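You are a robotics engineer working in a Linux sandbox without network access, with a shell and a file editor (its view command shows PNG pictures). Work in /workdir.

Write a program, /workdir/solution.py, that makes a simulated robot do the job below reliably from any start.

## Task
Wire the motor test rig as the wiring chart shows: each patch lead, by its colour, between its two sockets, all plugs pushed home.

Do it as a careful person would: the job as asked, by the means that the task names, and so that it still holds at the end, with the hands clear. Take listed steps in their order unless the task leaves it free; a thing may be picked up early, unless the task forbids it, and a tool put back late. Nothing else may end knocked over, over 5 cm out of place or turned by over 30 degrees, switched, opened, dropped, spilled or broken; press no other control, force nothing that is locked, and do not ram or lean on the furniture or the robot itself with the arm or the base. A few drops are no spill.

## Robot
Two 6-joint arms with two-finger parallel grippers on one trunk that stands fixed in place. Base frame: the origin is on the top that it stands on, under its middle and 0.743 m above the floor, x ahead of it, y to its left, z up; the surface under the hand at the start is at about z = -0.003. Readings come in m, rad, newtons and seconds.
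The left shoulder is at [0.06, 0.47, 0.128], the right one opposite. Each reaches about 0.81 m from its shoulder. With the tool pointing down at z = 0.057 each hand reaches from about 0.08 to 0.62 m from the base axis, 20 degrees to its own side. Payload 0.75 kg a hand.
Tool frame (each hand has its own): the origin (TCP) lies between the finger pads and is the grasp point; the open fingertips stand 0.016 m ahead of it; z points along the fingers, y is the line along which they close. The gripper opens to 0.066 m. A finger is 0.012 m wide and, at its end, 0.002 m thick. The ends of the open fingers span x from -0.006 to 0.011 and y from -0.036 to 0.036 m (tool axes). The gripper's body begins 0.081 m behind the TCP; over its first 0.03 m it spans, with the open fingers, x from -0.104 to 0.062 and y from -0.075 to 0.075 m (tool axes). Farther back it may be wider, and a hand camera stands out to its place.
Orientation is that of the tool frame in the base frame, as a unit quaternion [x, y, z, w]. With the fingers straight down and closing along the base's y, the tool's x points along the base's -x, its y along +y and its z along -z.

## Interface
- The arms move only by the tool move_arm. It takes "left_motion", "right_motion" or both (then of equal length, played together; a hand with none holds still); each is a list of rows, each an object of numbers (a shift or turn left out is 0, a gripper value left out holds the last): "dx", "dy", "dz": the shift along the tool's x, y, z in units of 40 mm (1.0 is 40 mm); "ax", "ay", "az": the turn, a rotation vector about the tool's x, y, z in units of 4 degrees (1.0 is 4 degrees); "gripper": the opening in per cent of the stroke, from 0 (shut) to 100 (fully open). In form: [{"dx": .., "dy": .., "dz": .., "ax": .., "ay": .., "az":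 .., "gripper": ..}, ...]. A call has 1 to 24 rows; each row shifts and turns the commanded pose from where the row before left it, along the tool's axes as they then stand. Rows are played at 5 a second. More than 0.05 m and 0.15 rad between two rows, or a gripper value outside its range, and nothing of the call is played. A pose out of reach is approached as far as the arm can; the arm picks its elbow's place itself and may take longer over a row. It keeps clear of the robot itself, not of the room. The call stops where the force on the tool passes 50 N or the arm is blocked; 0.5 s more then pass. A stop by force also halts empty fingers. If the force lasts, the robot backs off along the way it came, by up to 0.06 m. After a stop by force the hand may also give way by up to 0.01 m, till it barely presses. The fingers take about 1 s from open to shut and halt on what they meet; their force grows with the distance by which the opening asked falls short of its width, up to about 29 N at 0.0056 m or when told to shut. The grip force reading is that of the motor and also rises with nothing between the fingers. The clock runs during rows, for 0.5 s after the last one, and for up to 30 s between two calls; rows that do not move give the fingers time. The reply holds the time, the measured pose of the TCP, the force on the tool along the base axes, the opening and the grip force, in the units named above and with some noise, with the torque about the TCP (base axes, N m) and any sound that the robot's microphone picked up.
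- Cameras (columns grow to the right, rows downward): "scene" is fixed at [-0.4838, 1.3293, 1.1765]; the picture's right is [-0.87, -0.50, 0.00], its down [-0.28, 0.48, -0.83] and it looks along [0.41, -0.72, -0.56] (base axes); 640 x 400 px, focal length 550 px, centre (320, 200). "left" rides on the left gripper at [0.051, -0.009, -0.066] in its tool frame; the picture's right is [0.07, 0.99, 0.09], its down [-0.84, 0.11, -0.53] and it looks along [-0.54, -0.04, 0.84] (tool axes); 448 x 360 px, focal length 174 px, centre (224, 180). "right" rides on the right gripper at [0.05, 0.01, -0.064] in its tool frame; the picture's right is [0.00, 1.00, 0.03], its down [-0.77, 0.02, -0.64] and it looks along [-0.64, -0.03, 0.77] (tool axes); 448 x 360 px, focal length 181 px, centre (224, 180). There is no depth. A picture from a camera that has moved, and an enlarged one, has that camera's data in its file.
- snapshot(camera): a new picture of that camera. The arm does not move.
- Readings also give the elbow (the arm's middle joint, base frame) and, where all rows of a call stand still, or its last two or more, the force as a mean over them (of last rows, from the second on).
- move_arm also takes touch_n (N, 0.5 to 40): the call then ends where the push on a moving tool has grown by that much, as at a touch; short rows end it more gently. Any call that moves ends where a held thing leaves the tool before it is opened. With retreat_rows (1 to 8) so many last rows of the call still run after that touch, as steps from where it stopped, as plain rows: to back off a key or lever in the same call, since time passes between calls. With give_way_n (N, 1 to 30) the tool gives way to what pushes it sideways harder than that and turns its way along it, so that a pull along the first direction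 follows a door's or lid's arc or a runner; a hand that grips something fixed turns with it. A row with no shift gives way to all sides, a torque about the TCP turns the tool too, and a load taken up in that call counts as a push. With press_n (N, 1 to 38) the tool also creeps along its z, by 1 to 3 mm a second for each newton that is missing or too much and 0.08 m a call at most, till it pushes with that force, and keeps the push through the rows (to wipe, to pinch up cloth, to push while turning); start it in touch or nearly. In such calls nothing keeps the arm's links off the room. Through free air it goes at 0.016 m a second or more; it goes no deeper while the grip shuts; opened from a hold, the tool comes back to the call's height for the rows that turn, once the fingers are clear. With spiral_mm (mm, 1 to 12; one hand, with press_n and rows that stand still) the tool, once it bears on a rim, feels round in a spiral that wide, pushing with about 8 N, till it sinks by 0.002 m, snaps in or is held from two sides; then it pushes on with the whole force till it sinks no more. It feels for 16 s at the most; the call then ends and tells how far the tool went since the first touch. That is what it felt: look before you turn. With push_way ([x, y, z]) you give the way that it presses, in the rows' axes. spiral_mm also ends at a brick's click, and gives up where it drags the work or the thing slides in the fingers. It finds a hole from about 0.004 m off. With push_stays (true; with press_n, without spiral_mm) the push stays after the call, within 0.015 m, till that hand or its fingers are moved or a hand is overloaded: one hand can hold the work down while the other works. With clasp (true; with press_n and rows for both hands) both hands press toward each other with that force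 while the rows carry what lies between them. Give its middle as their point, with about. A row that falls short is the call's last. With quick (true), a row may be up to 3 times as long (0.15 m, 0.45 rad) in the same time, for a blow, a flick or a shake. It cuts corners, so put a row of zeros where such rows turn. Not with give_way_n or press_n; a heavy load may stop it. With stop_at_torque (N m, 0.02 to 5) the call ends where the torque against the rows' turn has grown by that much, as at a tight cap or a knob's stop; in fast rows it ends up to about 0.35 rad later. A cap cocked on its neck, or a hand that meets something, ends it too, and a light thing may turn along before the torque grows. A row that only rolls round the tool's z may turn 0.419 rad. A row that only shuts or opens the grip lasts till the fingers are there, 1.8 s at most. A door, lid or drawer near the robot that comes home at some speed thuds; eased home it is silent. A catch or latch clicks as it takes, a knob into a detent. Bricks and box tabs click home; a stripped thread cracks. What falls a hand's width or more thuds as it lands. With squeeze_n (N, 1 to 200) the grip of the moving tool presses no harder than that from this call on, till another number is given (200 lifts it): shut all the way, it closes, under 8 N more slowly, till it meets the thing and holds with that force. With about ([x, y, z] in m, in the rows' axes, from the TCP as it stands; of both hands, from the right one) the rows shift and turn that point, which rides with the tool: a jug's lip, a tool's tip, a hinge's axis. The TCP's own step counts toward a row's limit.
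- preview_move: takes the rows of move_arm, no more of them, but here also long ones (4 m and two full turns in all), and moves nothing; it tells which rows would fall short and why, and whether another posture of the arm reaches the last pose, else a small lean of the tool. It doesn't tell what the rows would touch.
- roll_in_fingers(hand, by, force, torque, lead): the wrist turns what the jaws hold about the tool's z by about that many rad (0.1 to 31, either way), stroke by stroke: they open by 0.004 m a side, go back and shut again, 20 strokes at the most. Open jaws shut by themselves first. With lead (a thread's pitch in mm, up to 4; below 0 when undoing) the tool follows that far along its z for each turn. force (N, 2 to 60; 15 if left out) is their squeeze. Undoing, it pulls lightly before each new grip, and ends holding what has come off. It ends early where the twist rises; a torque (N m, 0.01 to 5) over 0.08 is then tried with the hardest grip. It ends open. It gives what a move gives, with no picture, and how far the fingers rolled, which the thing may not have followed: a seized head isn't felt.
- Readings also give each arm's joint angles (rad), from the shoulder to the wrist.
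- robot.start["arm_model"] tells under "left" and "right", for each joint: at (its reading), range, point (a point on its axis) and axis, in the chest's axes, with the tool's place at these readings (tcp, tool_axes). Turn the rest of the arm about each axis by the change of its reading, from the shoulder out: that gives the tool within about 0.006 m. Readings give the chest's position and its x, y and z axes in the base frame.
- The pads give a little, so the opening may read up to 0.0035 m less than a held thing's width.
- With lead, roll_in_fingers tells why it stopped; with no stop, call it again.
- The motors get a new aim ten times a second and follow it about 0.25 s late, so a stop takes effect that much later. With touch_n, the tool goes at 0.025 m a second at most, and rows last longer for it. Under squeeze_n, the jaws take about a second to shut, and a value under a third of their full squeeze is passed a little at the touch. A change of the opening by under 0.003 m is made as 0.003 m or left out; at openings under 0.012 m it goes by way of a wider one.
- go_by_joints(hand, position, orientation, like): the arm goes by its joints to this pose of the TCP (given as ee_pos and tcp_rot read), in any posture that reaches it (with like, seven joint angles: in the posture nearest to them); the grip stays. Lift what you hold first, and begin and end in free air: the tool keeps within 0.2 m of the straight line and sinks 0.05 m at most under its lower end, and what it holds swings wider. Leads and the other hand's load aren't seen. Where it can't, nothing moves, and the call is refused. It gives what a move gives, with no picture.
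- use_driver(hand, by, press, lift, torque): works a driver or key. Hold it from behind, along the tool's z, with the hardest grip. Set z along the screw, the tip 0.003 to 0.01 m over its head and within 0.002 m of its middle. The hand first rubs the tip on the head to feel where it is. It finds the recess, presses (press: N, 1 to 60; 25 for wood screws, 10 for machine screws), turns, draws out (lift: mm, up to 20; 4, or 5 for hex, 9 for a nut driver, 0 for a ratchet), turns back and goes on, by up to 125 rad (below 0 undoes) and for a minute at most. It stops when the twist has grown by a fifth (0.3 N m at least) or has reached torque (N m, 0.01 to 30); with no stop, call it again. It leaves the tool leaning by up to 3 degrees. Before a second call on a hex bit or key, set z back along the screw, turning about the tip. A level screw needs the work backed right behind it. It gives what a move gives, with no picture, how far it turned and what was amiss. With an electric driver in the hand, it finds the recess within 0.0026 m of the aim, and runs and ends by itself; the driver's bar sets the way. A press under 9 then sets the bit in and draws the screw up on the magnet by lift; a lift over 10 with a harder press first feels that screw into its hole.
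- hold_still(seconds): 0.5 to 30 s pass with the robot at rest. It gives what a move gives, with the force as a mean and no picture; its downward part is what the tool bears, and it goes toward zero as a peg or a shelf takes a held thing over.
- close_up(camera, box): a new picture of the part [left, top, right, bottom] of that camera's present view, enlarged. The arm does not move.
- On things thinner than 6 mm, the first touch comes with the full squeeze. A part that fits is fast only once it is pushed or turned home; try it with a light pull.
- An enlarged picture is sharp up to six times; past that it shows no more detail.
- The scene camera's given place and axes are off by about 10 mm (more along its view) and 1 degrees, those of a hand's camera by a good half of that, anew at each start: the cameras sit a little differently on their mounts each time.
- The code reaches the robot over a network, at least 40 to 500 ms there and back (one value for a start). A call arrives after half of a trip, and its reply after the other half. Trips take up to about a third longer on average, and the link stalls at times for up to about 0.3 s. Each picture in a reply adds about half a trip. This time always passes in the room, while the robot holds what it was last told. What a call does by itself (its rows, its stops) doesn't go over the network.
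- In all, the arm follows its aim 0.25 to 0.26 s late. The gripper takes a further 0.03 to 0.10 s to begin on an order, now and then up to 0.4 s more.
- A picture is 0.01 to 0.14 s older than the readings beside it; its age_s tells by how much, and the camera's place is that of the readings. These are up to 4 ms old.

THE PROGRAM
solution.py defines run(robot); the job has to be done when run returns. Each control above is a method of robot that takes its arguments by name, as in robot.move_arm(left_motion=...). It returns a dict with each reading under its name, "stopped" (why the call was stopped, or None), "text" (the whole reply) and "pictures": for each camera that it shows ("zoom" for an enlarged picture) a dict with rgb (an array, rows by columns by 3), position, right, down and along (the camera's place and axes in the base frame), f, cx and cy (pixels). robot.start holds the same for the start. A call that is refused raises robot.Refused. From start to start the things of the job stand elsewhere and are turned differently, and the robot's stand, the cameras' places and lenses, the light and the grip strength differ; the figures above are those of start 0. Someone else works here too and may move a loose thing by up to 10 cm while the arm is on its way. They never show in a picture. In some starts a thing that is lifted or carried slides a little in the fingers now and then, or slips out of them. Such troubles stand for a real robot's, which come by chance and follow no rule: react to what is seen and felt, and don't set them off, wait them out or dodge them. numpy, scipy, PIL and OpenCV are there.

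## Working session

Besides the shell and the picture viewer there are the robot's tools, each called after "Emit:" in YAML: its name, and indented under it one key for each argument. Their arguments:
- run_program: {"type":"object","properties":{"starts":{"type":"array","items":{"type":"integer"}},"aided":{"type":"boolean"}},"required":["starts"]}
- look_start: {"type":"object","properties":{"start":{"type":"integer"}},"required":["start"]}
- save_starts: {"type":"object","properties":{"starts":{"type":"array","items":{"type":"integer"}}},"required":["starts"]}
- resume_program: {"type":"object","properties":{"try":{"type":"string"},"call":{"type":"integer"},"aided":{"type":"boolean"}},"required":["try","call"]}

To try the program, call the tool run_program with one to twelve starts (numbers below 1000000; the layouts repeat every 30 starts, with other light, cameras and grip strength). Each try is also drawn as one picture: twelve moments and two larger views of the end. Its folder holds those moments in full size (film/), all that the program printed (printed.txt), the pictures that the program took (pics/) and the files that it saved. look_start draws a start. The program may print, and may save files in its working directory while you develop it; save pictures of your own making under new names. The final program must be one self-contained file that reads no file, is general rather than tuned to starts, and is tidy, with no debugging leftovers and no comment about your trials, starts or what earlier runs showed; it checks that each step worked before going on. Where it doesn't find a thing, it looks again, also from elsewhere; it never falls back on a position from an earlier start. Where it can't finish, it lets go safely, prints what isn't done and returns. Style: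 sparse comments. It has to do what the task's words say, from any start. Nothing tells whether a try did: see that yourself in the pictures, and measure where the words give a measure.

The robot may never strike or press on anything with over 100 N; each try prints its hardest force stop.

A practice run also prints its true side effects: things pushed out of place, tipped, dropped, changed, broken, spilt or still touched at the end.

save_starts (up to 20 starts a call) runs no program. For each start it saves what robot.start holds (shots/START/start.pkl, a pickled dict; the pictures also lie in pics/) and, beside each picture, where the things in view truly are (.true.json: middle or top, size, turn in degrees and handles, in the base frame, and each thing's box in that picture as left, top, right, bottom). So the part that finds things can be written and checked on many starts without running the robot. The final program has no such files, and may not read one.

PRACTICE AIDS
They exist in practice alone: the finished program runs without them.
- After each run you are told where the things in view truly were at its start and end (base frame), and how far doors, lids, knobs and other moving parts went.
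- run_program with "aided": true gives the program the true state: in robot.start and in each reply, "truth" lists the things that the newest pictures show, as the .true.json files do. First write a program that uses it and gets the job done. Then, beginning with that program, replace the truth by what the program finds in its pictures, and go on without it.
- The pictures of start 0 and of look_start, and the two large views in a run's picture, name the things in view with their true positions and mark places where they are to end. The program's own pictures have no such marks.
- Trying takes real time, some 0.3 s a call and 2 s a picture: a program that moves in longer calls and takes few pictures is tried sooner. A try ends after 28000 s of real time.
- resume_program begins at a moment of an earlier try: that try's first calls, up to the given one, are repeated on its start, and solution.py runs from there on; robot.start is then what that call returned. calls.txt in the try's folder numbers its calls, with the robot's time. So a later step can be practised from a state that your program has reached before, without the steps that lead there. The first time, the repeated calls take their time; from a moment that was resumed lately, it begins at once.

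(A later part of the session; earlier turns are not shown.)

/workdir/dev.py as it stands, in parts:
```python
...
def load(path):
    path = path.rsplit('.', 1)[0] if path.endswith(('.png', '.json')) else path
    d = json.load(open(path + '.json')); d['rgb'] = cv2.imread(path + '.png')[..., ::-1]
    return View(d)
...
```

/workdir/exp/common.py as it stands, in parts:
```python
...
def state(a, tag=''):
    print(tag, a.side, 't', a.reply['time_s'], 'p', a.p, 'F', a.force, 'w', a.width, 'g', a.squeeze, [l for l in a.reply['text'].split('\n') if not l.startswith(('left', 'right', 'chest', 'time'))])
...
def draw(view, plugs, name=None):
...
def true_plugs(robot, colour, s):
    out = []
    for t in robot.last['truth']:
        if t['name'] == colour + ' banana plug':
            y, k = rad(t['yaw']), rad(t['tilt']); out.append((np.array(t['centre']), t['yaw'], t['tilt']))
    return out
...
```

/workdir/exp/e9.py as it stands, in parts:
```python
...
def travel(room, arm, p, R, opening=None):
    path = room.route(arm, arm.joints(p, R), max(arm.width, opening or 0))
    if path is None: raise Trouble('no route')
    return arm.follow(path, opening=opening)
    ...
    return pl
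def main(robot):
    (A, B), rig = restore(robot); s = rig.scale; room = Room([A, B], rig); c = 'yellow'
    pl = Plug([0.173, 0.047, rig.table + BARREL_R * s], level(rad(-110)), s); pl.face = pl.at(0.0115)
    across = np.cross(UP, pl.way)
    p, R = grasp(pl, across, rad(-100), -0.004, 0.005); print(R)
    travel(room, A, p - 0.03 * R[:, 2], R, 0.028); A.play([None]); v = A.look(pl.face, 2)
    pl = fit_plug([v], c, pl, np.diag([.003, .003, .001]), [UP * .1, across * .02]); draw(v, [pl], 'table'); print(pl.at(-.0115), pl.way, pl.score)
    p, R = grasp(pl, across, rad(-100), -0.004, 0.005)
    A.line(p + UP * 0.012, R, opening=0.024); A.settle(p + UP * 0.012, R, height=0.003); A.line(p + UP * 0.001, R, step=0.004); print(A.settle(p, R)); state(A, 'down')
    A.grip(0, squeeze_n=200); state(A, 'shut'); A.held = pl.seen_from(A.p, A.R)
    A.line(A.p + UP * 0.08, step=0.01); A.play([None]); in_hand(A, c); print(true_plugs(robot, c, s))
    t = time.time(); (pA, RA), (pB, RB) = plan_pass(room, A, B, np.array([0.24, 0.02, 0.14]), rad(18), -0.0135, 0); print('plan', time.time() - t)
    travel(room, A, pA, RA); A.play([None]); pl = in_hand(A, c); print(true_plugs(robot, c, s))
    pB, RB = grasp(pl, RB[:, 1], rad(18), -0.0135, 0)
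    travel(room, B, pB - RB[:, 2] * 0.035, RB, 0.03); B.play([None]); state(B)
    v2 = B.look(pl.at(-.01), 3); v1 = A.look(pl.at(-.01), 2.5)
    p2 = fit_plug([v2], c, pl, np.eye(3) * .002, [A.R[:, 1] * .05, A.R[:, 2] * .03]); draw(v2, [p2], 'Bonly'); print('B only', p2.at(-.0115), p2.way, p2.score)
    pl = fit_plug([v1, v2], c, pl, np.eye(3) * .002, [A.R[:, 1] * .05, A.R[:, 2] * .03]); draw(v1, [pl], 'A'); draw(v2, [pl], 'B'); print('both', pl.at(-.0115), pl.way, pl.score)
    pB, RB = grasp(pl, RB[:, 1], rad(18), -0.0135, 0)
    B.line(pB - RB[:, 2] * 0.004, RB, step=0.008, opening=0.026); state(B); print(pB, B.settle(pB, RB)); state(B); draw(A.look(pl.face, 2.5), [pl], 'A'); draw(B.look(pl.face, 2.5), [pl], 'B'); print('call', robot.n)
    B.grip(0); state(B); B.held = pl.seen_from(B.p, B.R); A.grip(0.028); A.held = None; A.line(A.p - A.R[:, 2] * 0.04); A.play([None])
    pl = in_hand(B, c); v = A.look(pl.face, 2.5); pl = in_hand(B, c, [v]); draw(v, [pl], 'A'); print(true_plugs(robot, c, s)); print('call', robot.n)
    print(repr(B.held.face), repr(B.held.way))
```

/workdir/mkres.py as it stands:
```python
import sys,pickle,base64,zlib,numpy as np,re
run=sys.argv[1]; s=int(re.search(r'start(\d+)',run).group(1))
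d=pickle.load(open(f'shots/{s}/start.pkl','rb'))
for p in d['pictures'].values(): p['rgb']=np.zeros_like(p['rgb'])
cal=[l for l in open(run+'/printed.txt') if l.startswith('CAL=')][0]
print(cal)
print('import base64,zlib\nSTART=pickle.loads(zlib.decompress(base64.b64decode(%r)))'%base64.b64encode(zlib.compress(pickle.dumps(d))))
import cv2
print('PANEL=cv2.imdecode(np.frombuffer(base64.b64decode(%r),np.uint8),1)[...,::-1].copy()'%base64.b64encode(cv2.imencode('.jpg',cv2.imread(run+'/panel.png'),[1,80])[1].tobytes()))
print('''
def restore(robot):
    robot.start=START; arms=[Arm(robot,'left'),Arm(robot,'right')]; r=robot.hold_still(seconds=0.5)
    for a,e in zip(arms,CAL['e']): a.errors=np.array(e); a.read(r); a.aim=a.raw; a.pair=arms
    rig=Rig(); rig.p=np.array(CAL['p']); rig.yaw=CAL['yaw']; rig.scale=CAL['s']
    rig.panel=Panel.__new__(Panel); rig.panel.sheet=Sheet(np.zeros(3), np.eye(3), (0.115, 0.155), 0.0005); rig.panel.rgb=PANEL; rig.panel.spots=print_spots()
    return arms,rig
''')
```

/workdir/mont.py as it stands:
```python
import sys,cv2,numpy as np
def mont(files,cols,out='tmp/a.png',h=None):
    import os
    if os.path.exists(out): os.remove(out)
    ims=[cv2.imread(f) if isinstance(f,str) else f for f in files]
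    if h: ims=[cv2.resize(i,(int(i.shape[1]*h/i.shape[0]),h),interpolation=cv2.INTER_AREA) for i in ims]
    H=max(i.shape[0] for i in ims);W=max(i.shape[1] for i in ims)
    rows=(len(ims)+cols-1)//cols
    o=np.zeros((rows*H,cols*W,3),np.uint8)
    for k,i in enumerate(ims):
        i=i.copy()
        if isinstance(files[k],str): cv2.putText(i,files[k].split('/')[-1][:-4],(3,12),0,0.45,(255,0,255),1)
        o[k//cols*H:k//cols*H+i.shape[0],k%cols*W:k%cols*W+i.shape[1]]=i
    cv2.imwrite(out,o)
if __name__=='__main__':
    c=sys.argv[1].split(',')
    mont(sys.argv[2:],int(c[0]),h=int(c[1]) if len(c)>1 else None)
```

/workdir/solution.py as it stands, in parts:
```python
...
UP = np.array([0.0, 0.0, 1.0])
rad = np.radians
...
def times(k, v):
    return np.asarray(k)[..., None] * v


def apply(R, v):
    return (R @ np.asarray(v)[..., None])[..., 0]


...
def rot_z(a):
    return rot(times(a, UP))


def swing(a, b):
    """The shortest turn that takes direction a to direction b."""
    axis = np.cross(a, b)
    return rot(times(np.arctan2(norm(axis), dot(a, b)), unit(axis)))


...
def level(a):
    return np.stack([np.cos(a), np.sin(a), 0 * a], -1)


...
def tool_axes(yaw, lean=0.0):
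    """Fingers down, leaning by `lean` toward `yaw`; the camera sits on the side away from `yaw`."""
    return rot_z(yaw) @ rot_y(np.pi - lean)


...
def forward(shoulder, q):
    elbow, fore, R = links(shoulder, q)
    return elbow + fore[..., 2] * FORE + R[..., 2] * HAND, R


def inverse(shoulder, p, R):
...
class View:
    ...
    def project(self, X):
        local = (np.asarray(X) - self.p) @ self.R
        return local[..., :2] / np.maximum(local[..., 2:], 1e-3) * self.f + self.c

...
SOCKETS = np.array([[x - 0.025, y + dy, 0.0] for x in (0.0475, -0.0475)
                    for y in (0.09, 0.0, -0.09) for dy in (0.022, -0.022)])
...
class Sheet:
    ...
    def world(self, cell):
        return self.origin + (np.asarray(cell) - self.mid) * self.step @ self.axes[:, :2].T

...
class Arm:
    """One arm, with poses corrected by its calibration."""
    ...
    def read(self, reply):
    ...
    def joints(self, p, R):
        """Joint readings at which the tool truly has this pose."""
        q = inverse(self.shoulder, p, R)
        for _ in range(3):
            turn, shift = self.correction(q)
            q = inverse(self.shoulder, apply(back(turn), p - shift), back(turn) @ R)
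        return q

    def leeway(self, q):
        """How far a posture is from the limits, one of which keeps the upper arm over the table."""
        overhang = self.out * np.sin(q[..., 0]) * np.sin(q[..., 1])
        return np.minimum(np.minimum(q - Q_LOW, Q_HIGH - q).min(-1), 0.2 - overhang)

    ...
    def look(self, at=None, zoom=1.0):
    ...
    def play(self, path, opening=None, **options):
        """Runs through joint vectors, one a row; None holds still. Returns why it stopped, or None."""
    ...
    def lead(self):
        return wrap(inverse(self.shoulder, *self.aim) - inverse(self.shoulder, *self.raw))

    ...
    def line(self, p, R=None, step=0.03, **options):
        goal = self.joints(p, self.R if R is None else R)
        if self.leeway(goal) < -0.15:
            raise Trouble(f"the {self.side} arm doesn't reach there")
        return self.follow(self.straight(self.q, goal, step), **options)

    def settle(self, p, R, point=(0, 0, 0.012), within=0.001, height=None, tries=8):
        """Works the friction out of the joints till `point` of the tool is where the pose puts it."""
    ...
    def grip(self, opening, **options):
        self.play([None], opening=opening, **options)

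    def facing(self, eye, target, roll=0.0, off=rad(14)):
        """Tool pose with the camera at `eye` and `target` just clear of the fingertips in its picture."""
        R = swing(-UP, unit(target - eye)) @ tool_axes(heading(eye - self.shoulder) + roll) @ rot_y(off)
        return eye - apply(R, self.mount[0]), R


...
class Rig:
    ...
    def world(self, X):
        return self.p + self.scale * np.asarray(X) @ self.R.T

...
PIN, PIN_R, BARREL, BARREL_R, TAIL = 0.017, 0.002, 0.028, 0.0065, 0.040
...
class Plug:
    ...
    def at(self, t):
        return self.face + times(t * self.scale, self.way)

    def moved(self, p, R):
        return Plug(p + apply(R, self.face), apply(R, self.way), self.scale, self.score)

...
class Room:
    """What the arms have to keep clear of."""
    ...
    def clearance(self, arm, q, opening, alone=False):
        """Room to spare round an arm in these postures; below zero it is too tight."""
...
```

```bash
cd /workdir && cat > last.sh <<'E'
D=$(ls -d /workdir/runs/* | tail -1); echo $D; grep . $D/printed.txt | cut -c1-${W:-220}; tail -1 $D/calls.txt; [ -n "$1" ] && python3 /workdir/mont.py $1 $D/d[0-9]*.png
E
sh last.sh 4,300
```

```text
/workdir/runs/014_start11
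[[ 0.3368  0.9397  0.0594]
 [ 0.9254 -0.342   0.1632]
 [ 0.1736  0.     -0.9848]]
[0.1726 0.0453 0.0026] [-0.3383 -0.9409 -0.0195] 0.66803926
True
down left t 103.7 p [0.1681 0.0327 0.012 ] F [-0.3  4.4 -2.1] w 0.0239 g 0.2 []
shut left t 104.9 p [0.1684 0.0326 0.012 ] F [-1.2  4.1 -0.3] w 0.0108 g 33.2 []
before face [ 0.1886 -0.3759  9.8697] beta -99.9 wy 0.007 score 0.67
after  face [-0.7688 -0.2537 11.517 ] beta -101.5 wy -0.002 score 0.68 [0.173  0.0478 0.0738] [-0.3432 -0.9392 -0.0092]
[(array([0.131, 0.061, 0.   ]), 158.0, 90), (array([0.173, 0.049, 0.074]), -22.0, 89)]
ik ok 6168
feasible 3112
gap 0.026655381315985674 tips 0.0015211165727641984 lee 0.3207827756891473 env 0.05158410401642956 [0.2683 0.0035 0.158 ] [-43.3364  33.6481  79.3735 -68.7413  88.9548 -44.5407] [ 77.2796  11.5508  91.6613 -31.0779  50.3
plan 1.8406646251678467
before face [-0.7688 -0.2537 11.517 ] beta -101.5 wy -0.002 score 0.68
after  face [-1.0019 -0.254  12.1358] beta -101.5 wy -0.011 score 0.77 [0.2611 0.0059 0.1595] [ 0.5956  0.0574 -0.8012]
[(array([0.117, 0.   , 0.006]), 149.0, 68), (array([0.262, 0.008, 0.16 ]), 68.0, 36)]
 right t 121.8 p [ 0.2382 -0.0089  0.203 ] F [-1.3 -8.9 -1.2] w 0.0301 g 0.0 []
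B only [0.2606 0.0052 0.161 ] [ 0.5987  0.0377 -0.8001] 0.8410454
both [0.2612 0.0061 0.1598] [ 0.5931  0.049  -0.8036] 0.776218
 right t 124.1 p [0.2551 0.0015 0.1807] F [ -3.3 -10.   -2.4] w 0.0259 g 0.1 []
[0.2507 0.0036 0.1746] True
 right t 128.7 p [0.2502 0.0044 0.1746] F [1.1 3.  0.7] w 0.0259 g 0.0 []
call 36
 right t 130.5 p [0.2506 0.0049 0.1751] F [-0.2  2.3  0.9] w 0.0115 g 33.0 []
before face [ 9.016   0.6492 28.6172] beta 18.2 wy 0.005 score 0.78
after  face [ 8.5045  0.5927 31.0316] beta 23.4 wy 0.028 score 0.64 [0.2622 0.0085 0.158 ] [ 0.5911 -0.0447 -0.8054]
before face [ 8.5045  0.5927 31.0316] beta 23.4 wy 0.028 score 0.64
after  face [ 8.6303  0.5824 29.7147] beta 19.1 wy 0.022 score 0.68 [0.2617 0.0071 0.1591] [ 0.5829  0.0305 -0.812 ]
[(array([ 0.117, -0.003,  0.005]), 136.0, 71), (array([0.263, 0.009, 0.16 ]), 68.0, 36)]
call 43
array([0.0086, 0.0006, 0.0297]) array([0.327 , 0.0223, 0.9447])
106 134.6 s close_up
```

View /workdir/tmp/a.png

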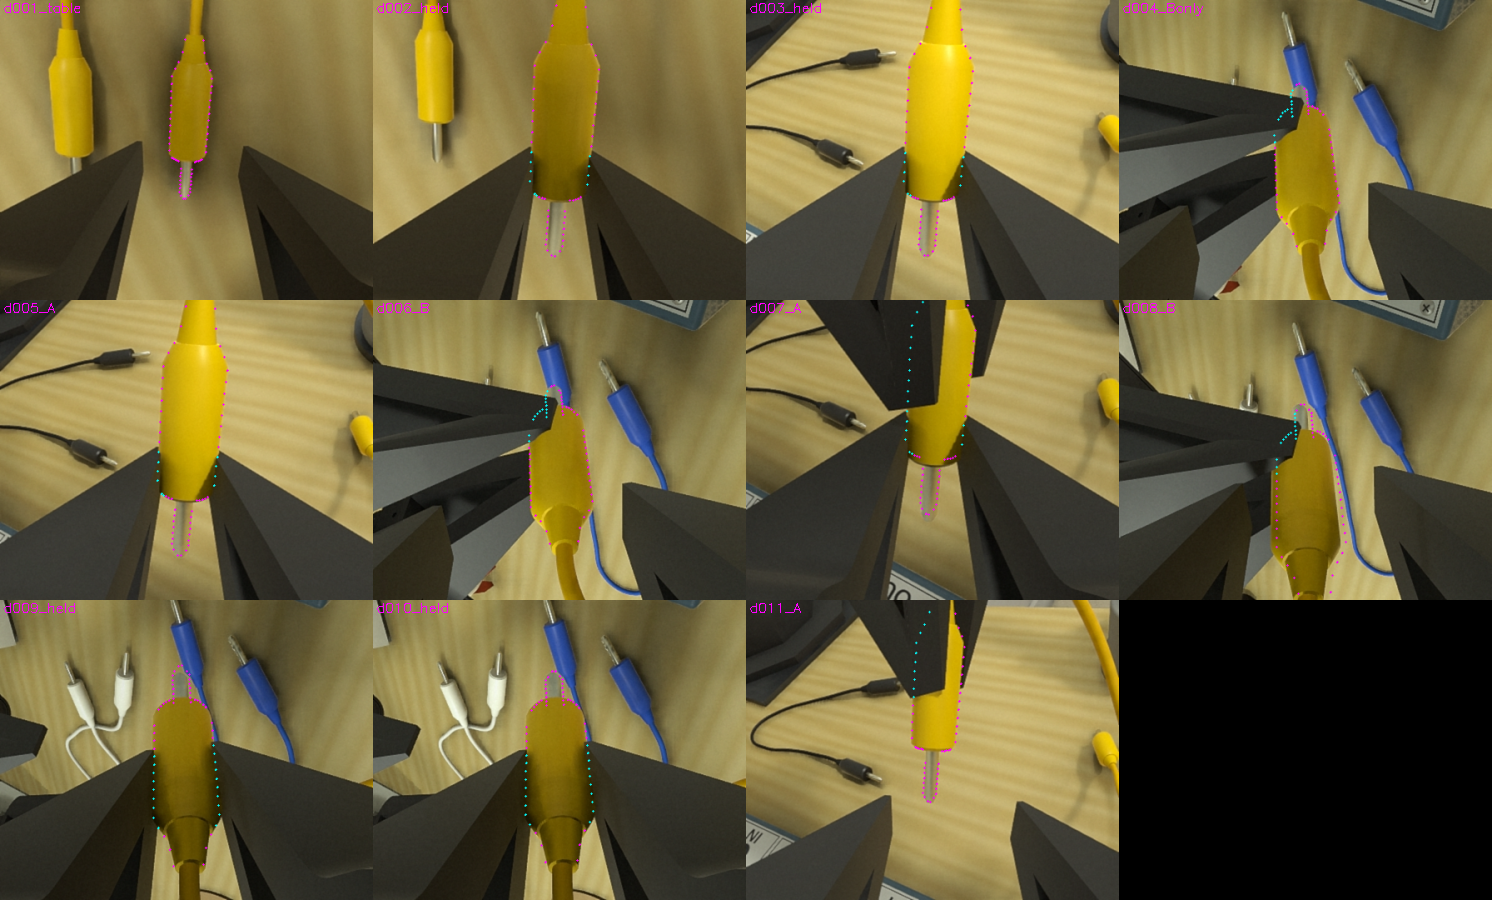

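```bash
cd /workdir && python3 - <<'E'
s=open('exp/e9.py').read()
open('exp/lib9.py','w').write(s[:s.index('def main')]+'''
def plan_insert(room, B, X):
    a = np.linspace(-np.pi, np.pi, 120); R = rot_z(a) @ swing(B.held.way, -UP); p = X - apply(R, B.held.face)
    q = B.joints(p, R); lee = np.minimum(B.leeway(q), B.leeway(B.joints(p + 0.05 * UP, R)))
    cost = -np.minimum(lee, .4) + 0.1 * np.abs(q[:, 5]); j = cost.argmin(); print('insert', np.degrees(q[j]), lee[j], room.clearance(B, q[j], .02, True))
    return R[j]
def watch(room, A, X, d=0.16):
    n = 3000; U = lambda a, b: room.rng.uniform(a, b, n)
    el = U(.3, 1.2); eye = X + times(d * np.cos(el), level(U(-np.pi, np.pi))) + times(d * np.sin(el), UP)
    p, R = A.facing(eye, X, U(-2, 2)); q = A.joints(p, R); ok = (A.leeway(q) > 0.02) & (room.clearance(A, q, 0.066) > 0.01)
    j = (el + .1 * np.abs(q[:, 5]) + 10 * ~ok).argmin(); travel(room, A, p[j], R[j], 0.066); A.play([None])
def mark(v, pl, X, name):
    v.rgb = v.rgb.copy()
    for x in v.project(X + 0.006 * level(np.linspace(0, 6.28, 12))): cv2.circle(v.rgb, tuple(int(k) for k in np.round(x * 4)), 4, (0, 255, 0), -1, shift=2)
    draw(v, [pl], name)
''')
E
cat > exp/e10.py <<'E'
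def main(robot):
    (A, B), rig = restore(robot); s = rig.scale; room = Room([A, B], rig); c = 'yellow'
    B.held = Plug([0.0086, 0.0006, 0.0297], [0.327, 0.0223, 0.9447], s)
    travel(room, A, np.array([0.25, 0.25, 0.2]), tool_axes(-0.7, 0.3))
    X = rig.world(SOCKETS[0]); R = plan_insert(room, B, X); tip = B.held.at(PIN); p = X - R @ tip
    travel(room, B, p + UP * 0.03, R); watch(room, A, X + UP * .01)
    B.line(p + UP * 0.01, R, step=0.005); print(B.settle(p + UP * 0.006, R, tip, 0.0006, 0.002)); state(B)
    def both(tag):
        pl = B.held.moved(B.p, B.R); print(tag, 'tip-X', 1000 * (pl.at(PIN) - X), pl.way); state(B)
        mark(B.look(X, 3), pl, X, tag); mark(A.look(X + UP * .015, 4), pl, X, tag); print(true_plugs(robot, c, s), 'call', robot.n)
    both('above')
    B.play([None] * 6, press_n=4); both('p4')
    B.play([None] * 6, press_n=12); both('p12')
    B.play([None] * 6, press_n=25); both('p25')
    B.play([None] * 6, press_n=36); both('p36')
    B.grip(0.022); both('open'); B.held = None
    B.line(B.p + UP * 0.03 - 0.04 * B.R[:, 2], step=0.01); travel(room, B, np.array([0.3, -0.25, 0.2]), tool_axes(0.7, 0.3))
    draw(A.look(X + UP * .015, 4), [], 'end'); draw(A.look(), [], 'end'); draw(B.look(), [], 'end'); draw(View(robot.snapshot(camera='scene')['pictures']['scene']), [], 'end'); print(true_plugs(robot, c, s), X)
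E
cat src/*.py exp/common.py exp/lib9.py exp/e10.py > solution.py; python3 mkres.py runs/011_start11 >> solution.py
```

```text
(no output)
```

Emit:
resume_program:
  try: "runs/014_start11"
  call: 106
  aided: true

```text
start 11: the program ran to its end; ended at 172 s after 33 calls; force stops 0; side effects: rig yellow lead is still touched; picture: runs/015_start11/film.png
truly, at the start (base frame, m): red patch lead middle [0.469, -0.402, -0.001]; red banana plug middle [0.416, -0.371, 0.001], turned 25.0 degrees; red banana plug middle [0.373, -0.335, 0.002], turned 54.0 degrees; yellow patch lead middle [0.189, 0.143, -0.003]; yellow banana plug middle [0.136, 0.06, 0.0], turned -22.0 degrees; yellow banana plug middle [0.173, 0.047, 0.0], turned -20.0 degrees; green patch lead middle [0.533, -0.371, -0.003]; green banana plug middle [0.467, -0.315, 0.0], turned 30.0 degrees; green banana plug middle [0.472, -0.286, 0.0], turned 43.0 degrees; white patch lead middle [0.438, 0.248, -0.003]; white banana plug middle [0.452, 0.188, 0.0], turned 25.0 degrees; white banana plug middle [0.405, 0.155, 0.0], turned -5.0 degrees; blue patch lead middle [0.289, 0.183, -0.003]; blue banana plug middle [0.308, 0.101, 0.0], turned 50.0 degrees; blue banana plug middle [0.357, 0.099, 0.0], turned 30.0 degrees; black patch lead middle [0.18, -0.291, -0.003]
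truly, at the end (base frame, m): red patch lead middle [0.469, -0.402, -0.001]; red banana plug middle [0.416, -0.371, 0.001], turned 25.0 degrees; red banana plug middle [0.373, -0.335, 0.002], turned 54.0 degrees; yellow patch lead middle [0.349, 0.058, 0.024]; yellow banana plug middle [0.205, 0.027, 0.001], turned 104.0 degrees; yellow banana plug middle [0.417, 0.047, 0.015], turned 34.0 degrees; green patch lead middle [0.533, -0.371, -0.003]; green banana plug middle [0.467, -0.315, 0.0], turned 30.0 degrees; green banana plug middle [0.472, -0.286, 0.0], turned 43.0 degrees; white patch lead middle [0.438, 0.248, -0.003]; white banana plug middle [0.452, 0.188, 0.0], turned 25.0 degrees; white banana plug middle [0.405, 0.155, 0.0], turned -5.0 degrees; blue patch lead middle [0.288, 0.185, -0.003]; blue banana plug middle [0.308, 0.1, 0.0], turned 47.0 degrees; blue banana plug middle [0.339, 0.097, 0.001], turned 16.0 degrees; black patch lead middle [0.18, -0.291, -0.003]
```

```bash
cd /workdir && W=400 sh last.sh 4,300
```

```text
/workdir/runs/015_start11
insert [55.6595 37.4007 66.2553 -1.4417 56.3612 -0.9371] 0.4987218187999398 0.0033459046217621468
False
 right t 157.3 p [0.3932 0.0114 0.0925] F [-4.8 -8.3 -0.9] w 0.0115 g 33.3 []
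above tip-X [-3.9632  2.5277  6.3905] [-0.0086  0.0081 -0.9999]
 right t 157.3 p [0.3932 0.0114 0.0925] F [-4.8 -8.3 -0.9] w 0.0115 g 33.3 []
[(array([0.225, 0.028, 0.001]), 110.0, 90), (array([0.395, 0.015, 0.073]), 14.0, 2)] call 16
p4 tip-X [ 0.431   8.5693 -0.1296] [-0.0008  0.0197 -0.9998]
 right t 159.8 p [0.3972 0.0169 0.0859] F [ -8.6 -11.6   4. ] w 0.0115 g 32.9 []
[(array([0.225, 0.029, 0.001]), 111.0, 90), (array([0.399, 0.021, 0.067]), 14.0, 3)] call 19
p12 tip-X [ 7.8012 20.1384 -1.9427] [ 0.0188  0.0486 -0.9986]
 right t 162.3 p [0.4036 0.0271 0.084 ] F [-8.1 -9.3 10.6] w 0.011 g 33.2 []
[(array([0.225, 0.029, 0.001]), 111.0, 90), (array([0.404, 0.029, 0.066]), 28.0, 15)] call 22
p25 tip-X [ 19.3482  36.109  -13.8658] [ 0.0448  0.0793 -0.9958]
 right t 164.9 p [0.4139 0.0416 0.0719] F [-2.  -2.  15.4] w 0.011 g 32.7 []
[(array([0.222, 0.034, 0.002]), 115.0, 83), (array([0.412, 0.041, 0.058]), 21.0, 49)] call 25
p36 tip-X [ 26.7317  45.9477 -36.9788] [ 0.0478  0.0773 -0.9959]
 right t 167.4 p [0.4212 0.0515 0.0488] F [ -8.6 -11.4  21.8] w 0.0112 g 33.3 []
[(array([0.203, 0.032, 0.001]), 108.0, 87), (array([0.419, 0.052, 0.041]), -67.0, 109)] call 28
open tip-X [ 22.6581  51.6124 -39.8627] [ 0.0498  0.0842 -0.9952]
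 right t 169.2 p [0.417  0.0569 0.0459] F [-2.6  0.1 19.4] w 0.0216 g 0.0 []
[(array([0.203, 0.033, 0.002]), 108.0, 84), (array([0.417, 0.055, 0.039]), -59.0, 93)] call 31
Traceback (most recent call last):
  File "solution.py", line 388, in play
    reply = self.robot.move_arm(**{self.side + "_motion": rows}, **options)
  File "solution.py", line 776, in f
    self.n += 1; self.last = getattr(self.r, name)(**kw); return self.last
                             ~~~~~~~~~~~~~~~~~~~~~^^^^^^
Refused: row 1 steps farther than a row can; nothing moved
During handling of the above exception, another exception occurred:
Traceback (most recent call last):
  File "solution.py", line 779, in run
    try: main(Spy(robot))
         ~~~~^^^^^^^^^^^^
  File "solution.py", line 862, in main
    B.line(B.p + UP * 0.03 - 0.04 * B.R[:, 2], step=0.01); travel(room, B, np.array([0.3, -0.25, 0.2]), tool_axes(0.7, 0.3))
                                                           ~~~~~~^^^^^^^^^^^^^^^^^^^^^^^^^^^^^^^^^^^^^^^^^^^^^^^^^^^^^^^^^^^
  File "solution.py", line 806, in travel
    return arm.follow(path, opening=opening)
           ~~~~~~~~~~^^^^^^^^^^^^^^^^^^^^^^^
  File "solution.py", line 413, in follow
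    return self.play(rows, **options)
           ~~~~~~~~~^^^^^^^^^^^^^^^^^
  File "solution.py", line 391, in play
    raise Trouble(f"a move was refused: {refusal}")
<run_path>.Trouble: a move was refused: row 1 steps farther than a row can; nothing moved
138 172.0 s move_arm
```

View /workdir/tmp/a.png

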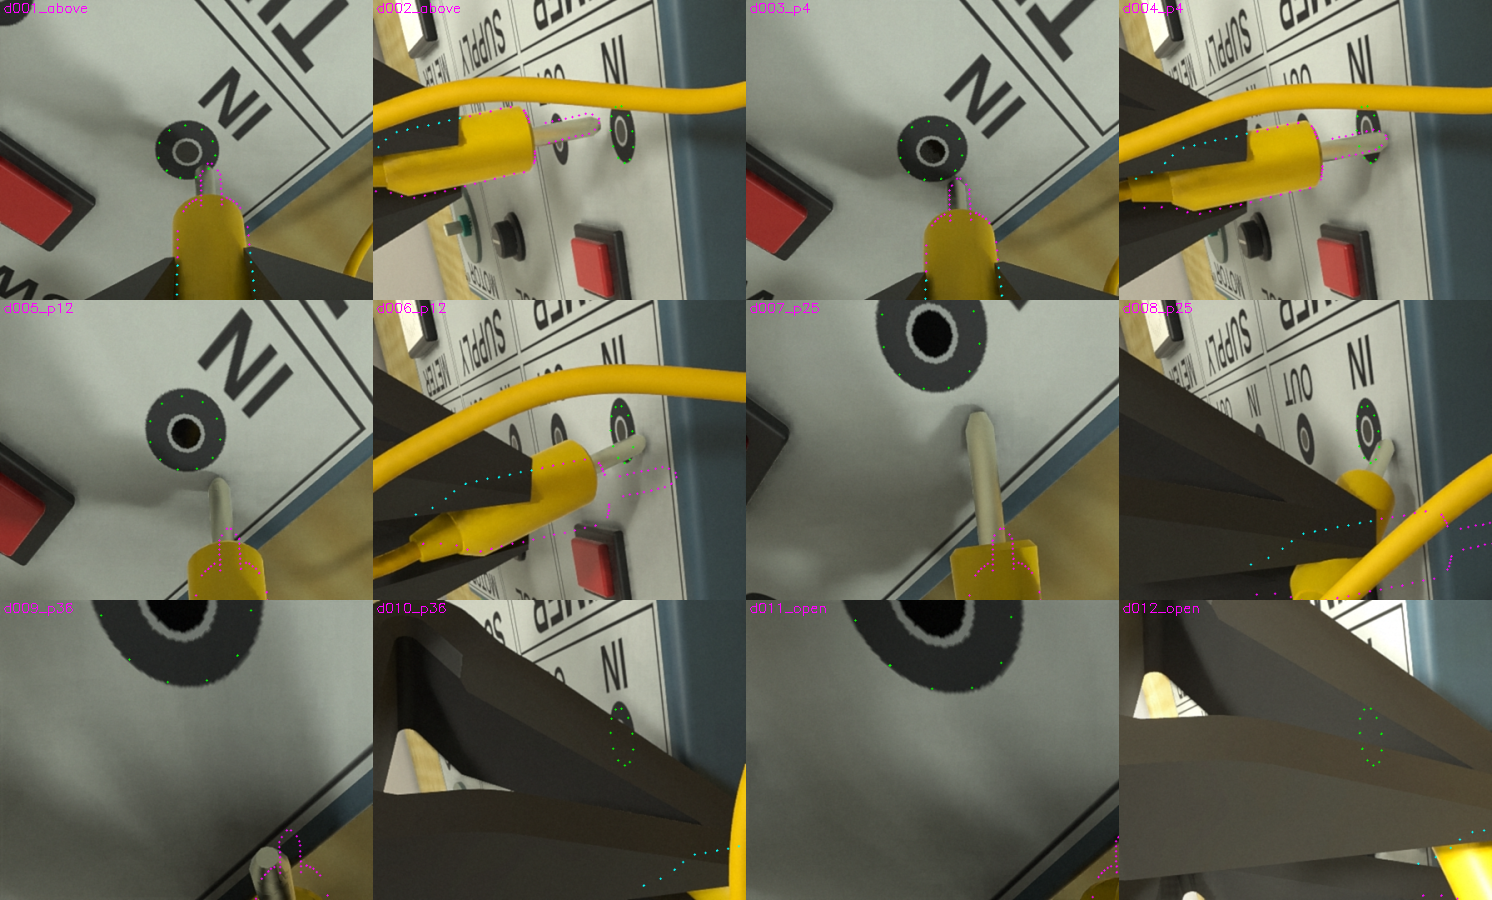

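```bash
cd /workdir && sed -n 105,124p runs/015_start11/calls.txt | tr '\n' ';'; cat > exp/e11.py <<'E'
def main(robot):
    (A, B), rig = restore(robot); s = rig.scale; room = Room([A, B], rig); c = 'yellow'
    B.held = Plug([0.0086, 0.0006, 0.0297], [0.327, 0.0223, 0.9447], s)
    B.line(B.p + UP * 0.03); B.play([None])
    q0 = inverse(B.shoulder, *B.aim); m0 = inverse(B.shoulder, *B.raw); tip0 = B.held.moved(B.p, B.R).at(PIN)
    np.set_printoptions(precision=1)
    for k in [0, 0, 0] + list(range(2, 22, 2)) + [20, 20] + list(range(18, -22, -2)) + [-20] + list(range(-18, 12, 2)):
        B.play([q0 + k * 1e-3 * np.array([.6, 1, -1, 1, 1, 1])])
        m = inverse(B.shoulder, *B.raw); print(k, 1000 * (m - q0), 'lead', 1000 * B.lead(), 'tip', 1000 * (B.held.moved(B.p, B.R).at(PIN) - tip0))
E
cat src/*.py exp/common.py exp/lib9.py exp/e11.py > solution.py; python3 mkres.py runs/011_start11 >> solution.py
```

```text
105 134.3 s close_up;106 134.6 s close_up;107 135.9 s hold_still;108 140.0 s move_arm;109 142.9 s move_arm;110 146.9 s move_arm;111 147.8 s move_arm;112 149.5 s move_arm;113 150.4 s move_arm;114 151.3 s move_arm;115 152.4 s move_arm;116 153.5 s move_arm;117 154.4 s move_arm;118 155.3 s move_arm;119 156.4 s move_arm;120 157.3 s move_arm;121 157.5 s close_up;122 157.8 s close_up;123 159.8 s move_arm;124 160.0 s close_up;
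```

Emit:
resume_program:
  try: "runs/015_start11"
  call: 120

```text
start 11: the program ran to its end; ended at 207 s after 54 calls; force stops 0; side effects: rig yellow lead b is still touched; rig yellow lead is still touched; picture: runs/016_start11/film.png
truly, at the start (base frame, m): red patch lead middle [0.469, -0.402, -0.001]; red banana plug middle [0.416, -0.371, 0.001], turned 25.0 degrees; red banana plug middle [0.373, -0.335, 0.002], turned 54.0 degrees; yellow patch lead middle [0.189, 0.143, -0.003]; yellow banana plug middle [0.136, 0.06, 0.0], turned -22.0 degrees; yellow banana plug middle [0.173, 0.047, 0.0], turned -20.0 degrees; green patch lead middle [0.533, -0.371, -0.003]; green banana plug middle [0.467, -0.315, 0.0], turned 30.0 degrees; green banana plug middle [0.472, -0.286, 0.0], turned 43.0 degrees; white patch lead middle [0.438, 0.248, -0.003]; white banana plug middle [0.452, 0.188, 0.0], turned 25.0 degrees; white banana plug middle [0.405, 0.155, 0.0], turned -5.0 degrees; blue patch lead middle [0.289, 0.183, -0.003]; blue banana plug middle [0.308, 0.101, 0.0], turned 50.0 degrees; blue banana plug middle [0.357, 0.099, 0.0], turned 30.0 degrees; black patch lead middle [0.18, -0.291, -0.003]
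truly, at the end (base frame, m): red patch lead middle [0.469, -0.402, -0.001]; red banana plug middle [0.416, -0.371, 0.001], turned 25.0 degrees; red banana plug middle [0.373, -0.335, 0.002], turned 54.0 degrees; yellow patch lead middle [0.358, 0.052, 0.081]; yellow banana plug middle [0.236, 0.033, 0.004], turned 116.0 degrees; yellow banana plug middle [0.395, 0.019, 0.118], turned 15.0 degrees; green patch lead middle [0.533, -0.371, -0.003]; green banana plug middle [0.467, -0.315, 0.0], turned 30.0 degrees; green banana plug middle [0.472, -0.286, 0.0], turned 43.0 degrees; white patch lead middle [0.438, 0.248, -0.003]; white banana plug middle [0.452, 0.188, 0.0], turned 25.0 degrees; white banana plug middle [0.405, 0.155, 0.0], turned -5.0 degrees; blue patch lead middle [0.289, 0.183, -0.003]; blue banana plug middle [0.308, 0.101, 0.0], turned 50.0 degrees; blue banana plug middle [0.357, 0.099, 0.0], turned 30.0 degrees; black patch lead middle [0.18, -0.291, -0.003]
```

```bash
cd /workdir && sh last.sh | tr -s ' '
```

```text
/workdir/runs/016_start11
0 [ -3.4 25.4 -17.3 -2.5 7.9 2.1] lead [ 3.4 -25.4 17.3 2.5 -7.9 -2.1] tip [0. 0. 0.]
0 [ -3.4 25.4 -17.3 -2.5 7.9 2.1] lead [ 3.4 -25.4 17.3 2.5 -7.9 -2.1] tip [0. 0. 0.]
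0 [ -3.4 25.4 -17.3 -2.5 7.9 2.1] lead [ 3.4 -25.4 17.3 2.5 -7.9 -2.1] tip [0. 0. 0.]
2 [ -3.7 25.9 -18.5 -2.4 8.6 1.8] lead [ 4.9 -23.9 16.5 4.4 -6.6 0.2] tip [ 0.2 -0. 0.1]
4 [ -3.7 26.3 -24.6 -0.4 14.3 1.8] lead [ 6.1 -22.3 20.6 4.4 -10.3 2.2] tip [-0.1 0.5 1.7]
6 [ -3.7 26.3 -24.4 -0.4 12.2 1.8] lead [ 7.3 -20.3 18.4 6.4 -6.2 4.2] tip [0.2 0.8 1.8]
8 [ -3.2 26.2 -24. -0.6 8.8 2.4] lead [ 8. -18.2 16. 8.6 -0.8 5.6] tip [0.4 1.6 1.9]
10 [ -2.7 27.2 -26.1 1. 15.9 2.8] lead [ 8.7 -17.2 16.1 9. -5.9 7.2] tip [-0.9 0.9 1.6]
12 [ -1.1 26.8 -26.3 6.4 14.5 4.5] lead [ 8.3 -14.8 14.3 5.6 -2.5 7.5] tip [-2.4 2.5 2. ]
14 [ -1. 27. -26.7 7.3 14.7 4.7] lead [ 9.4 -13. 12.7 6.7 -0.7 9.3] tip [-2.7 2.7 2. ]
16 [ 4.4 26.2 -26.7 7.2 14.5 20.1] lead [ 5.2 -10.2 10.7 8.8 1.5 -4.1] tip [-5.4 4.7 2.5]
18 [ 5.7 25.5 -25.7 6.5 14.3 21.3] lead [ 5.1 -7.5 7.7 11.5 3.7 -3.3] tip [-6. 4.9 2.6]
20 [ 6.3 26. -26.6 7.6 14.6 22.8] lead [ 5.7 -6. 6.6 12.4 5.4 -2.8] tip [-6.4 5.4 2.6]
20 [ 6.4 26.3 -27.2 7.6 14.9 22.9] lead [ 5.6 -6.3 7.2 12.4 5.1 -2.9] tip [-6.4 5.5 2.6]
20 [ 6.4 26.3 -27.2 7.6 14.9 22.9] lead [ 5.6 -6.3 7.2 12.4 5.1 -2.9] tip [-6.4 5.5 2.6]
18 [ 6.5 26.1 -27.1 7.5 15. 23.1] lead [ 4.3 -8.1 9.1 10.5 3. -5.1] tip [-6.5 5.5 2.7]
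16 [ 6.1 26.9 -31.6 9.7 18.7 22.7] lead [ 3.5 -10.9 15.6 6.3 -2.7 -6.7] tip [-6.6 5.8 3.6]
14 [ 6.1 25.5 -34.1 7.7 22.6 17.6] lead [ 2.3 -11.5 20.1 6.3 -8.6 -3.6] tip [-6.3 5.3 5.1]
12 [ 6. 26.8 -36.2 7.7 18.4 17.6] lead [ 1.2 -14.8 24.2 4.3 -6.4 -5.6] tip [-5.4 6.5 5.4]
10 [ 5.8 25.3 -33.2 4.8 13.9 17.3] lead [ 0.2 -15.3 23.2 5.2 -3.9 -7.3] tip [-4.6 6.3 5.5]
8 [ 6.2 25.2 -33. 2.7 13.8 15.7] lead [ -1.4 -17.2 25. 5.3 -5.8 -7.7] tip [-4.4 6.2 5.5]
6 [ 5.7 25.5 -32.9 0.5 16.5 16.3] lead [ -2.1 -19.5 26.9 5.5 -10.5 -10.3] tip [-4.1 5.2 5.1]
4 [ 4. 26.3 -30.4 -4.6 6.1 12.6] lead [ -1.6 -22.3 26.4 8.6 -2.1 -8.6] tip [-1.2 5.4 4.4]
2 [ 2.7 25.1 -27.1 -4.1 2. 10.2] lead [ -1.5 -23.1 25.1 6.1 0. -8.2] tip [-0.6 5.2 4.2]
0 [ 1.9 26.9 -31.2 -4.6 8.3 9.4] lead [ -1.9 -26.9 31.2 4.6 -8.3 -9.4] tip [-0.3 4.4 4.2]
-2 [ 1. 24.1 -23.7 -10. -0.4 8.7] lead [ -2.2 -26.1 25.7 8. -1.6 -10.7] tip [1.3 3.6 3.7]
-4 [ -0.5 23.7 -24.2 -9.4 0.5 5. ] lead [ -1.9 -27.7 28.2 5.4 -4.5 -9. ] tip [1.9 3.1 4.1]
-6 [ -1.3 21.1 -21.9 -13.5 -1.2 5.2] lead [ -2.3 -27.1 27.9 7.5 -4.8 -11.2] tip [3. 2.3 4.9]
-8 [ -4.7 18.3 -18.4 -14.8 -2.9 0.9] lead [ -0.1 -26.3 26.4 6.8 -5.1 -8.9] tip [4.7 0.6 5.4]
-10 [ -7.6 17. -16.4 -14.4 -3.6 -2.1] lead [ 1.6 -27. 26.4 4.4 -6.4 -7.9] tip [ 5.9 -0.6 5.5]
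-12 [ -7.8 15.9 -17.7 -16.3 -3.2 -10.3] lead [ 0.6 -27.9 29.7 4.3 -8.8 -1.7] tip [ 6.7 -0.8 6.6]
-14 [-10.4 15.2 -17.8 -16.5 -2.4 -13.9] lead [ 2. -29.2 31.8 2.5 -11.6 -0.1] tip [ 7.9 -1.8 7. ]
-16 [-13.5 14.7 -17.3 -16. -2.4 -18.1] lead [ 3.9 -30.7 33.3 0. -13.6 2.1] tip [ 9.3 -2.9 7.1]
-18 [-13.7 2.7 0.4 -16.8 -18. -18.1] lead [ 2.9 -20.7 17.6 -1.2 0. 0.1] tip [ 9.3 -3.3 8.8]
-20 [-13.7 0.6 0.8 -16.8 -19.3 -18.1] lead [ 1.7 -20.6 19.2 -3.2 -0.7 -1.9] tip [ 9.5 -3.1 10. ]
-20 [-13.8 0.2 1.4 -16.7 -19.6 -18.2] lead [ 1.8 -20.2 18.6 -3.3 -0.4 -1.8] tip [ 9.5 -3.2 10. ]
-18 [-13.1 0.2 1.4 -19. -19.6 -17.4] lead [ 2.3 -18.2 16.6 1. 1.6 -0.6] tip [ 9.6 -3.3 10. ]
-16 [-13.6 0.9 0.1 -18.8 -20.9 -18. ] lead [ 4. -16.9 15.9 2.8 4.9 2. ] tip [10.1 -2.9 10.2]
-14 [-13.6 0.6 0.5 -18.8 -7. -18. ] lead [ 5.2 -14.6 13.5 4.8 -7. 4. ] tip [ 8.3 -5.7 9.2]
-12 [-13.6 0.6 0.5 -18.8 -7. -18. ] lead [ 6.4 -12.6 11.5 6.8 -5. 6. ] tip [ 8.3 -5.7 9.2]
-10 [-13.6 0.7 0.3 -18. -7. -18.3] lead [ 7.6 -10.7 9.7 8. -3. 8.3] tip [ 8.1 -5.6 9.2]
-8 [-13.6 0.7 -6.1 -18. -0.6 -8.3] lead [ 8.8 -8.7 14.1 10. -7.4 0.3] tip [ 8.1 -5.4 11.1]
-6 [-11.6 -0.5 -4.6 -16.8 -2.9 -3.9] lead [ 8. -5.5 10.6 10.8 -3.1 -2.1] tip [ 7. -4.3 11.4]
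-4 [-11.4 -0.4 -5.4 -11.9 -6.1 -5.7] lead [ 9. -3.6 9.4 7.9 2.1 1.7] tip [ 6.5 -2.8 11.9]
-2 [-11.2 0.1 -6.4 -12. -6.7 -3.6] lead [10. -2.1 8.4 10. 4.7 1.6] tip [ 6.6 -2.4 12. ]
0 [-9.7 -0.2 -5.6 -6. -0.2 -4.3] lead [9.7 0.2 5.6 6. 0.2 4.3] tip [ 3.8 -2.6 11.4]
2 [-5.6 0.5 -8.1 -6.4 -0.4 -0.1] lead [6.8 1.5 6.1 8.4 2.4 2.1] tip [ 2.2 -0.7 11.9]
4 [ -5. 1.9 -19.1 -0.6 10.2 0.6] lead [ 7.4 2.1 15.1 4.6 -6.2 3.4] tip [ 1. 0.5 14.4]
6 [ -5.4 3.2 -19.8 -0.5 11.6 2.1] lead [ 9. 2.8 13.8 6.5 -5.6 3.9] tip [ 1. 0.2 13.8]
8 [ -3. 3.3 -19. 2.3 10.7 4.6] lead [ 7.8 4.7 11. 5.7 -2.7 3.4] tip [-0.7 1.4 13.5]
10 [ -1.7 3. -18.8 2.6 10.8 4.8] lead [ 7.7 7. 8.8 7.4 -0.8 5.2] tip [-1.5 1.8 13.6]
174 207.2 s move_arm
```

```bash
cd /workdir && cat > exp/e11.py <<'E'
def main(robot):
    B = Arm(robot, 'right')
    q0 = rad(np.array([55.6, 30., 66.2, -1.4, 56.4, 0]))
    print(robot.preview_move(right_motion=[{'dx': 0.1}])['text'][:600])
    B.line(np.array([0.3, -0.1, 0.25]), tool_axes(0.8, 0.2)); B.line(*forward(B.shoulder, q0))
    np.set_printoptions(precision=1); log = []
    for j in (0, 1, 2, 3, 4, 6):
        e = np.eye(6)[j] if j < 6 else np.array([.6, 1, -1, 1, 1, 1])
        for k in [0] + list(range(0, 24, 2)) + list(range(24, -24, -2)) + list(range(-24, 2, 2)):
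            B.play([q0 + k * 1e-3 * e]); m = inverse(B.shoulder, *B.raw); log.append(np.r_[j, k * e, 1000 * (m - q0), 1000 * (B.q - q0), B.force])
    np.save('log.npy', log)
E
cat src/*.py exp/common.py exp/lib9.py exp/e11.py > solution.py
cat > plot.py <<'E'
import numpy as np,cv2
def plot(panels,out='tmp/a.png',W=1400,H=150):
    im=np.full((H*len(panels),W,3),255,np.uint8)
    for i,(name,*ys) in enumerate(panels):
        lo=min(np.min(y) for y in ys);hi=max(np.max(y) for y in ys)+1e-9
        f=lambda v:(i*H+H-6-(v-lo)/(hi-lo)*(H-12))
        cv2.line(im,(0,int(f(0))),(W,int(f(0))),(200,200,200)) if lo<0<hi else 0
        for y,c in zip(ys,[(0,0,255),(255,0,0),(0,150,0),(0,0,0)]):
            cv2.polylines(im,[np.c_[np.linspace(0,W-1,len(y)),f(np.array(y))].astype(np.int32)],False,c,1,cv2.LINE_AA)
        cv2.putText(im,'%s %.1f..%.1f'%(name,lo,hi),(2,i*H+12),0,.45,(0,0,0)); cv2.line(im,(0,i*H),(W,i*H),(0,0,0))
    cv2.imwrite(out,im)
E
```

```text
(no output)
```

Emit:
run_program:
  starts: [11]
  aided: true

```text
start 11: the program ran to its end; ended at 280 s after 303 calls; force stops 0; side effects: none; picture: runs/017_start11/film.png
truly, at the start (base frame, m): red patch lead middle [0.469, -0.402, -0.001]; red banana plug middle [0.416, -0.371, 0.001], turned 25.0 degrees; red banana plug middle [0.373, -0.335, 0.002], turned 54.0 degrees; yellow patch lead middle [0.189, 0.143, -0.003]; yellow banana plug middle [0.136, 0.06, 0.0], turned -22.0 degrees; yellow banana plug middle [0.173, 0.047, 0.0], turned -20.0 degrees; green patch lead middle [0.533, -0.371, -0.003]; green banana plug middle [0.467, -0.315, 0.0], turned 30.0 degrees; green banana plug middle [0.472, -0.286, 0.0], turned 43.0 degrees; white patch lead middle [0.438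, 0.248, -0.003]; white banana plug middle [0.452, 0.188, 0.0], turned 25.0 degrees; white banana plug middle [0.405, 0.155, 0.0], turned -5.0 degrees; blue patch lead middle [0.289, 0.183, -0.003]; blue banana plug middle [0.308, 0.101, 0.0], turned 50.0 degrees; blue banana plug middle [0.357, 0.099, 0.0], turned 30.0 degrees; black patch lead middle [0.18, -0.291, -0.003]
truly, at the end (base frame, m): red patch lead middle [0.469, -0.402, -0.001]; red banana plug middle [0.416, -0.371, 0.001], turned 25.0 degrees; yellow patch lead middle [0.189, 0.143, -0.003]; yellow banana plug middle [0.136, 0.06, 0.0], turned -22.0 degrees; yellow banana plug middle [0.173, 0.047, 0.0], turned -20.0 degrees; green patch lead middle [0.533, -0.371, -0.003]; green banana plug middle [0.467, -0.315, 0.0], turned 30.0 degrees; green banana plug middle [0.472, -0.286, 0.0], turned 43.0 degrees; white patch lead middle [0.438, 0.248, -0.003]; white banana plug middle [0.452, 0.188, 0.0], turned 25.0 degrees; white banana plug middle [0.405, 0.155, 0.0], turned -5.0 degrees; blue patch lead middle [0.289, 0.183, -0.003]; blue banana plug middle [0.308, 0.101, 0.0], turned 50.0 degrees; blue banana plug middle [0.357, 0.099, 0.0], turned 30.0 degrees; black patch lead middle [0.18, -0.291, -0.003]; black banana plug middle [0.104, -0.226, 0.0], turned 25.0 degrees
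```

```bash
cd /workdir && sh last.sh; python3 -c "
from plot import *
L=np.load('runs/017_start11/log.npy'); plot([('q%d'%j,L[:,1+j],L[:,7+j],L[:,13+j]) for j in range(6)])"
```

```text
/workdir/runs/017_start11
every row is in reach
303 279.9 s move_arm
```

View /workdir/tmp/a.png

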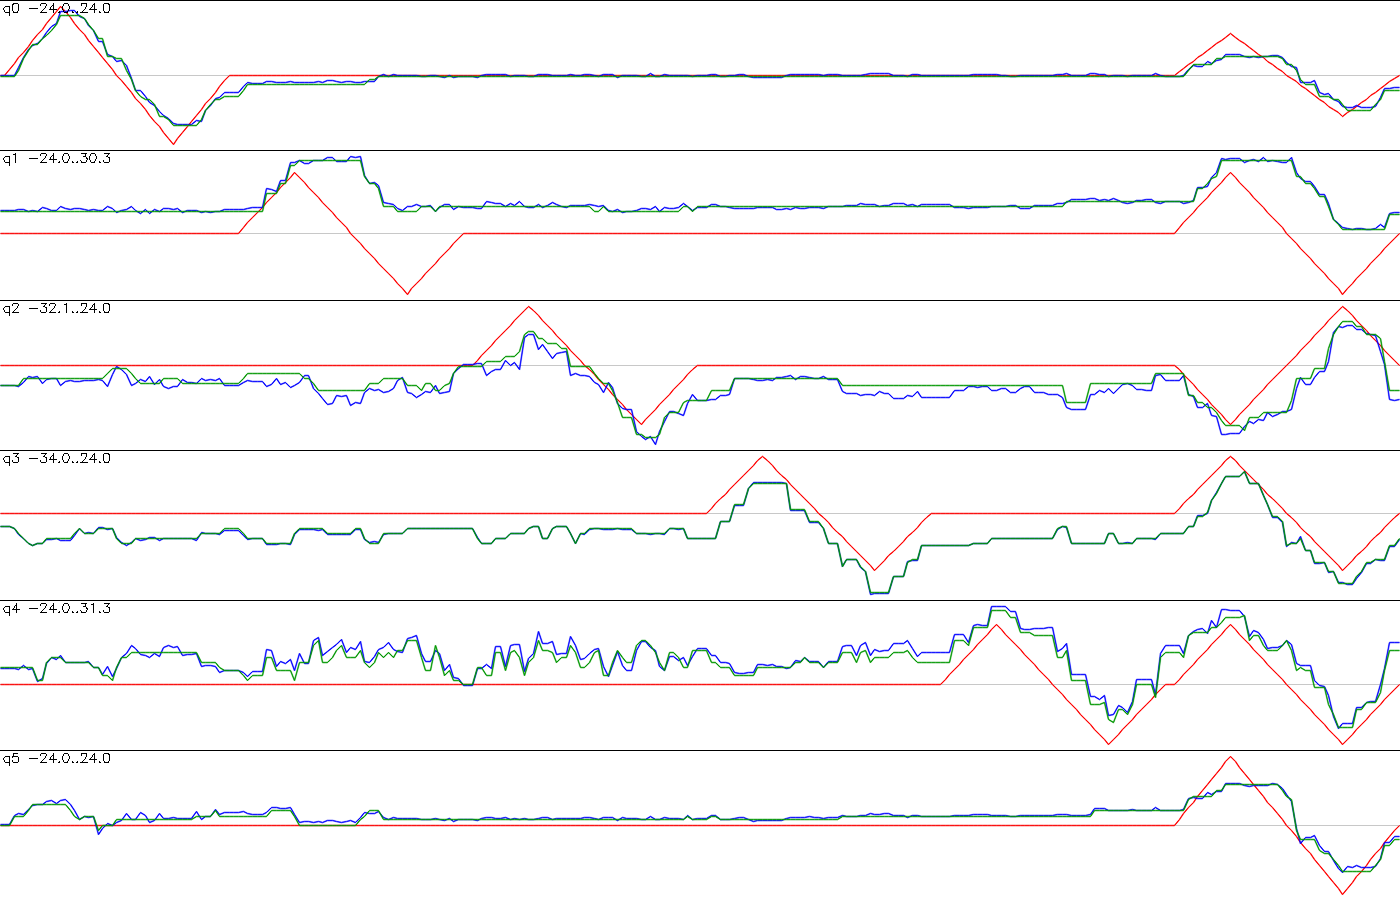

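```bash
cd /workdir && cat > exp/e11.py <<'E'
def main(robot):
    B = Arm(robot, 'right')
    q0 = rad(np.array([55.6, 30., 66.2, -1.4, 56.4, 0]))
    B.line(np.array([0.3, -0.1, 0.25]), tool_axes(0.8, 0.2)); B.line(*forward(B.shoulder, q0))
    np.set_printoptions(precision=1); log = []
    for j, d in ((0, .05), (1, .05), (2, .05), (4, .05), (6, .05)):
        e = np.eye(6)[j] if j < 6 else np.array([.6, 1, -1, 1, 1, 1])
        for k in [0] * 4 + list(range(0, 24, 2)) + list(range(24, -24, -2)) + list(range(-24, 2, 2)):
            q = q0 + k * 1e-3 * e
            B.play([q + d * np.eye(6)[5], q]); m = inverse(B.shoulder, B.raw[0], Rotation.from_quat(B.reply['right_tcp_rot']).as_matrix()); log.append(np.r_[j, k * e, 1000 * (m - q0), 1000 * (B.q - q0), B.force])
    np.save('log.npy', log); print(B.reply['text'], {k: v for k, v in B.reply.items() if k.startswith('right')})
E
cat src/*.py exp/common.py exp/lib9.py exp/e11.py > solution.py
```

```text
(no output)
```

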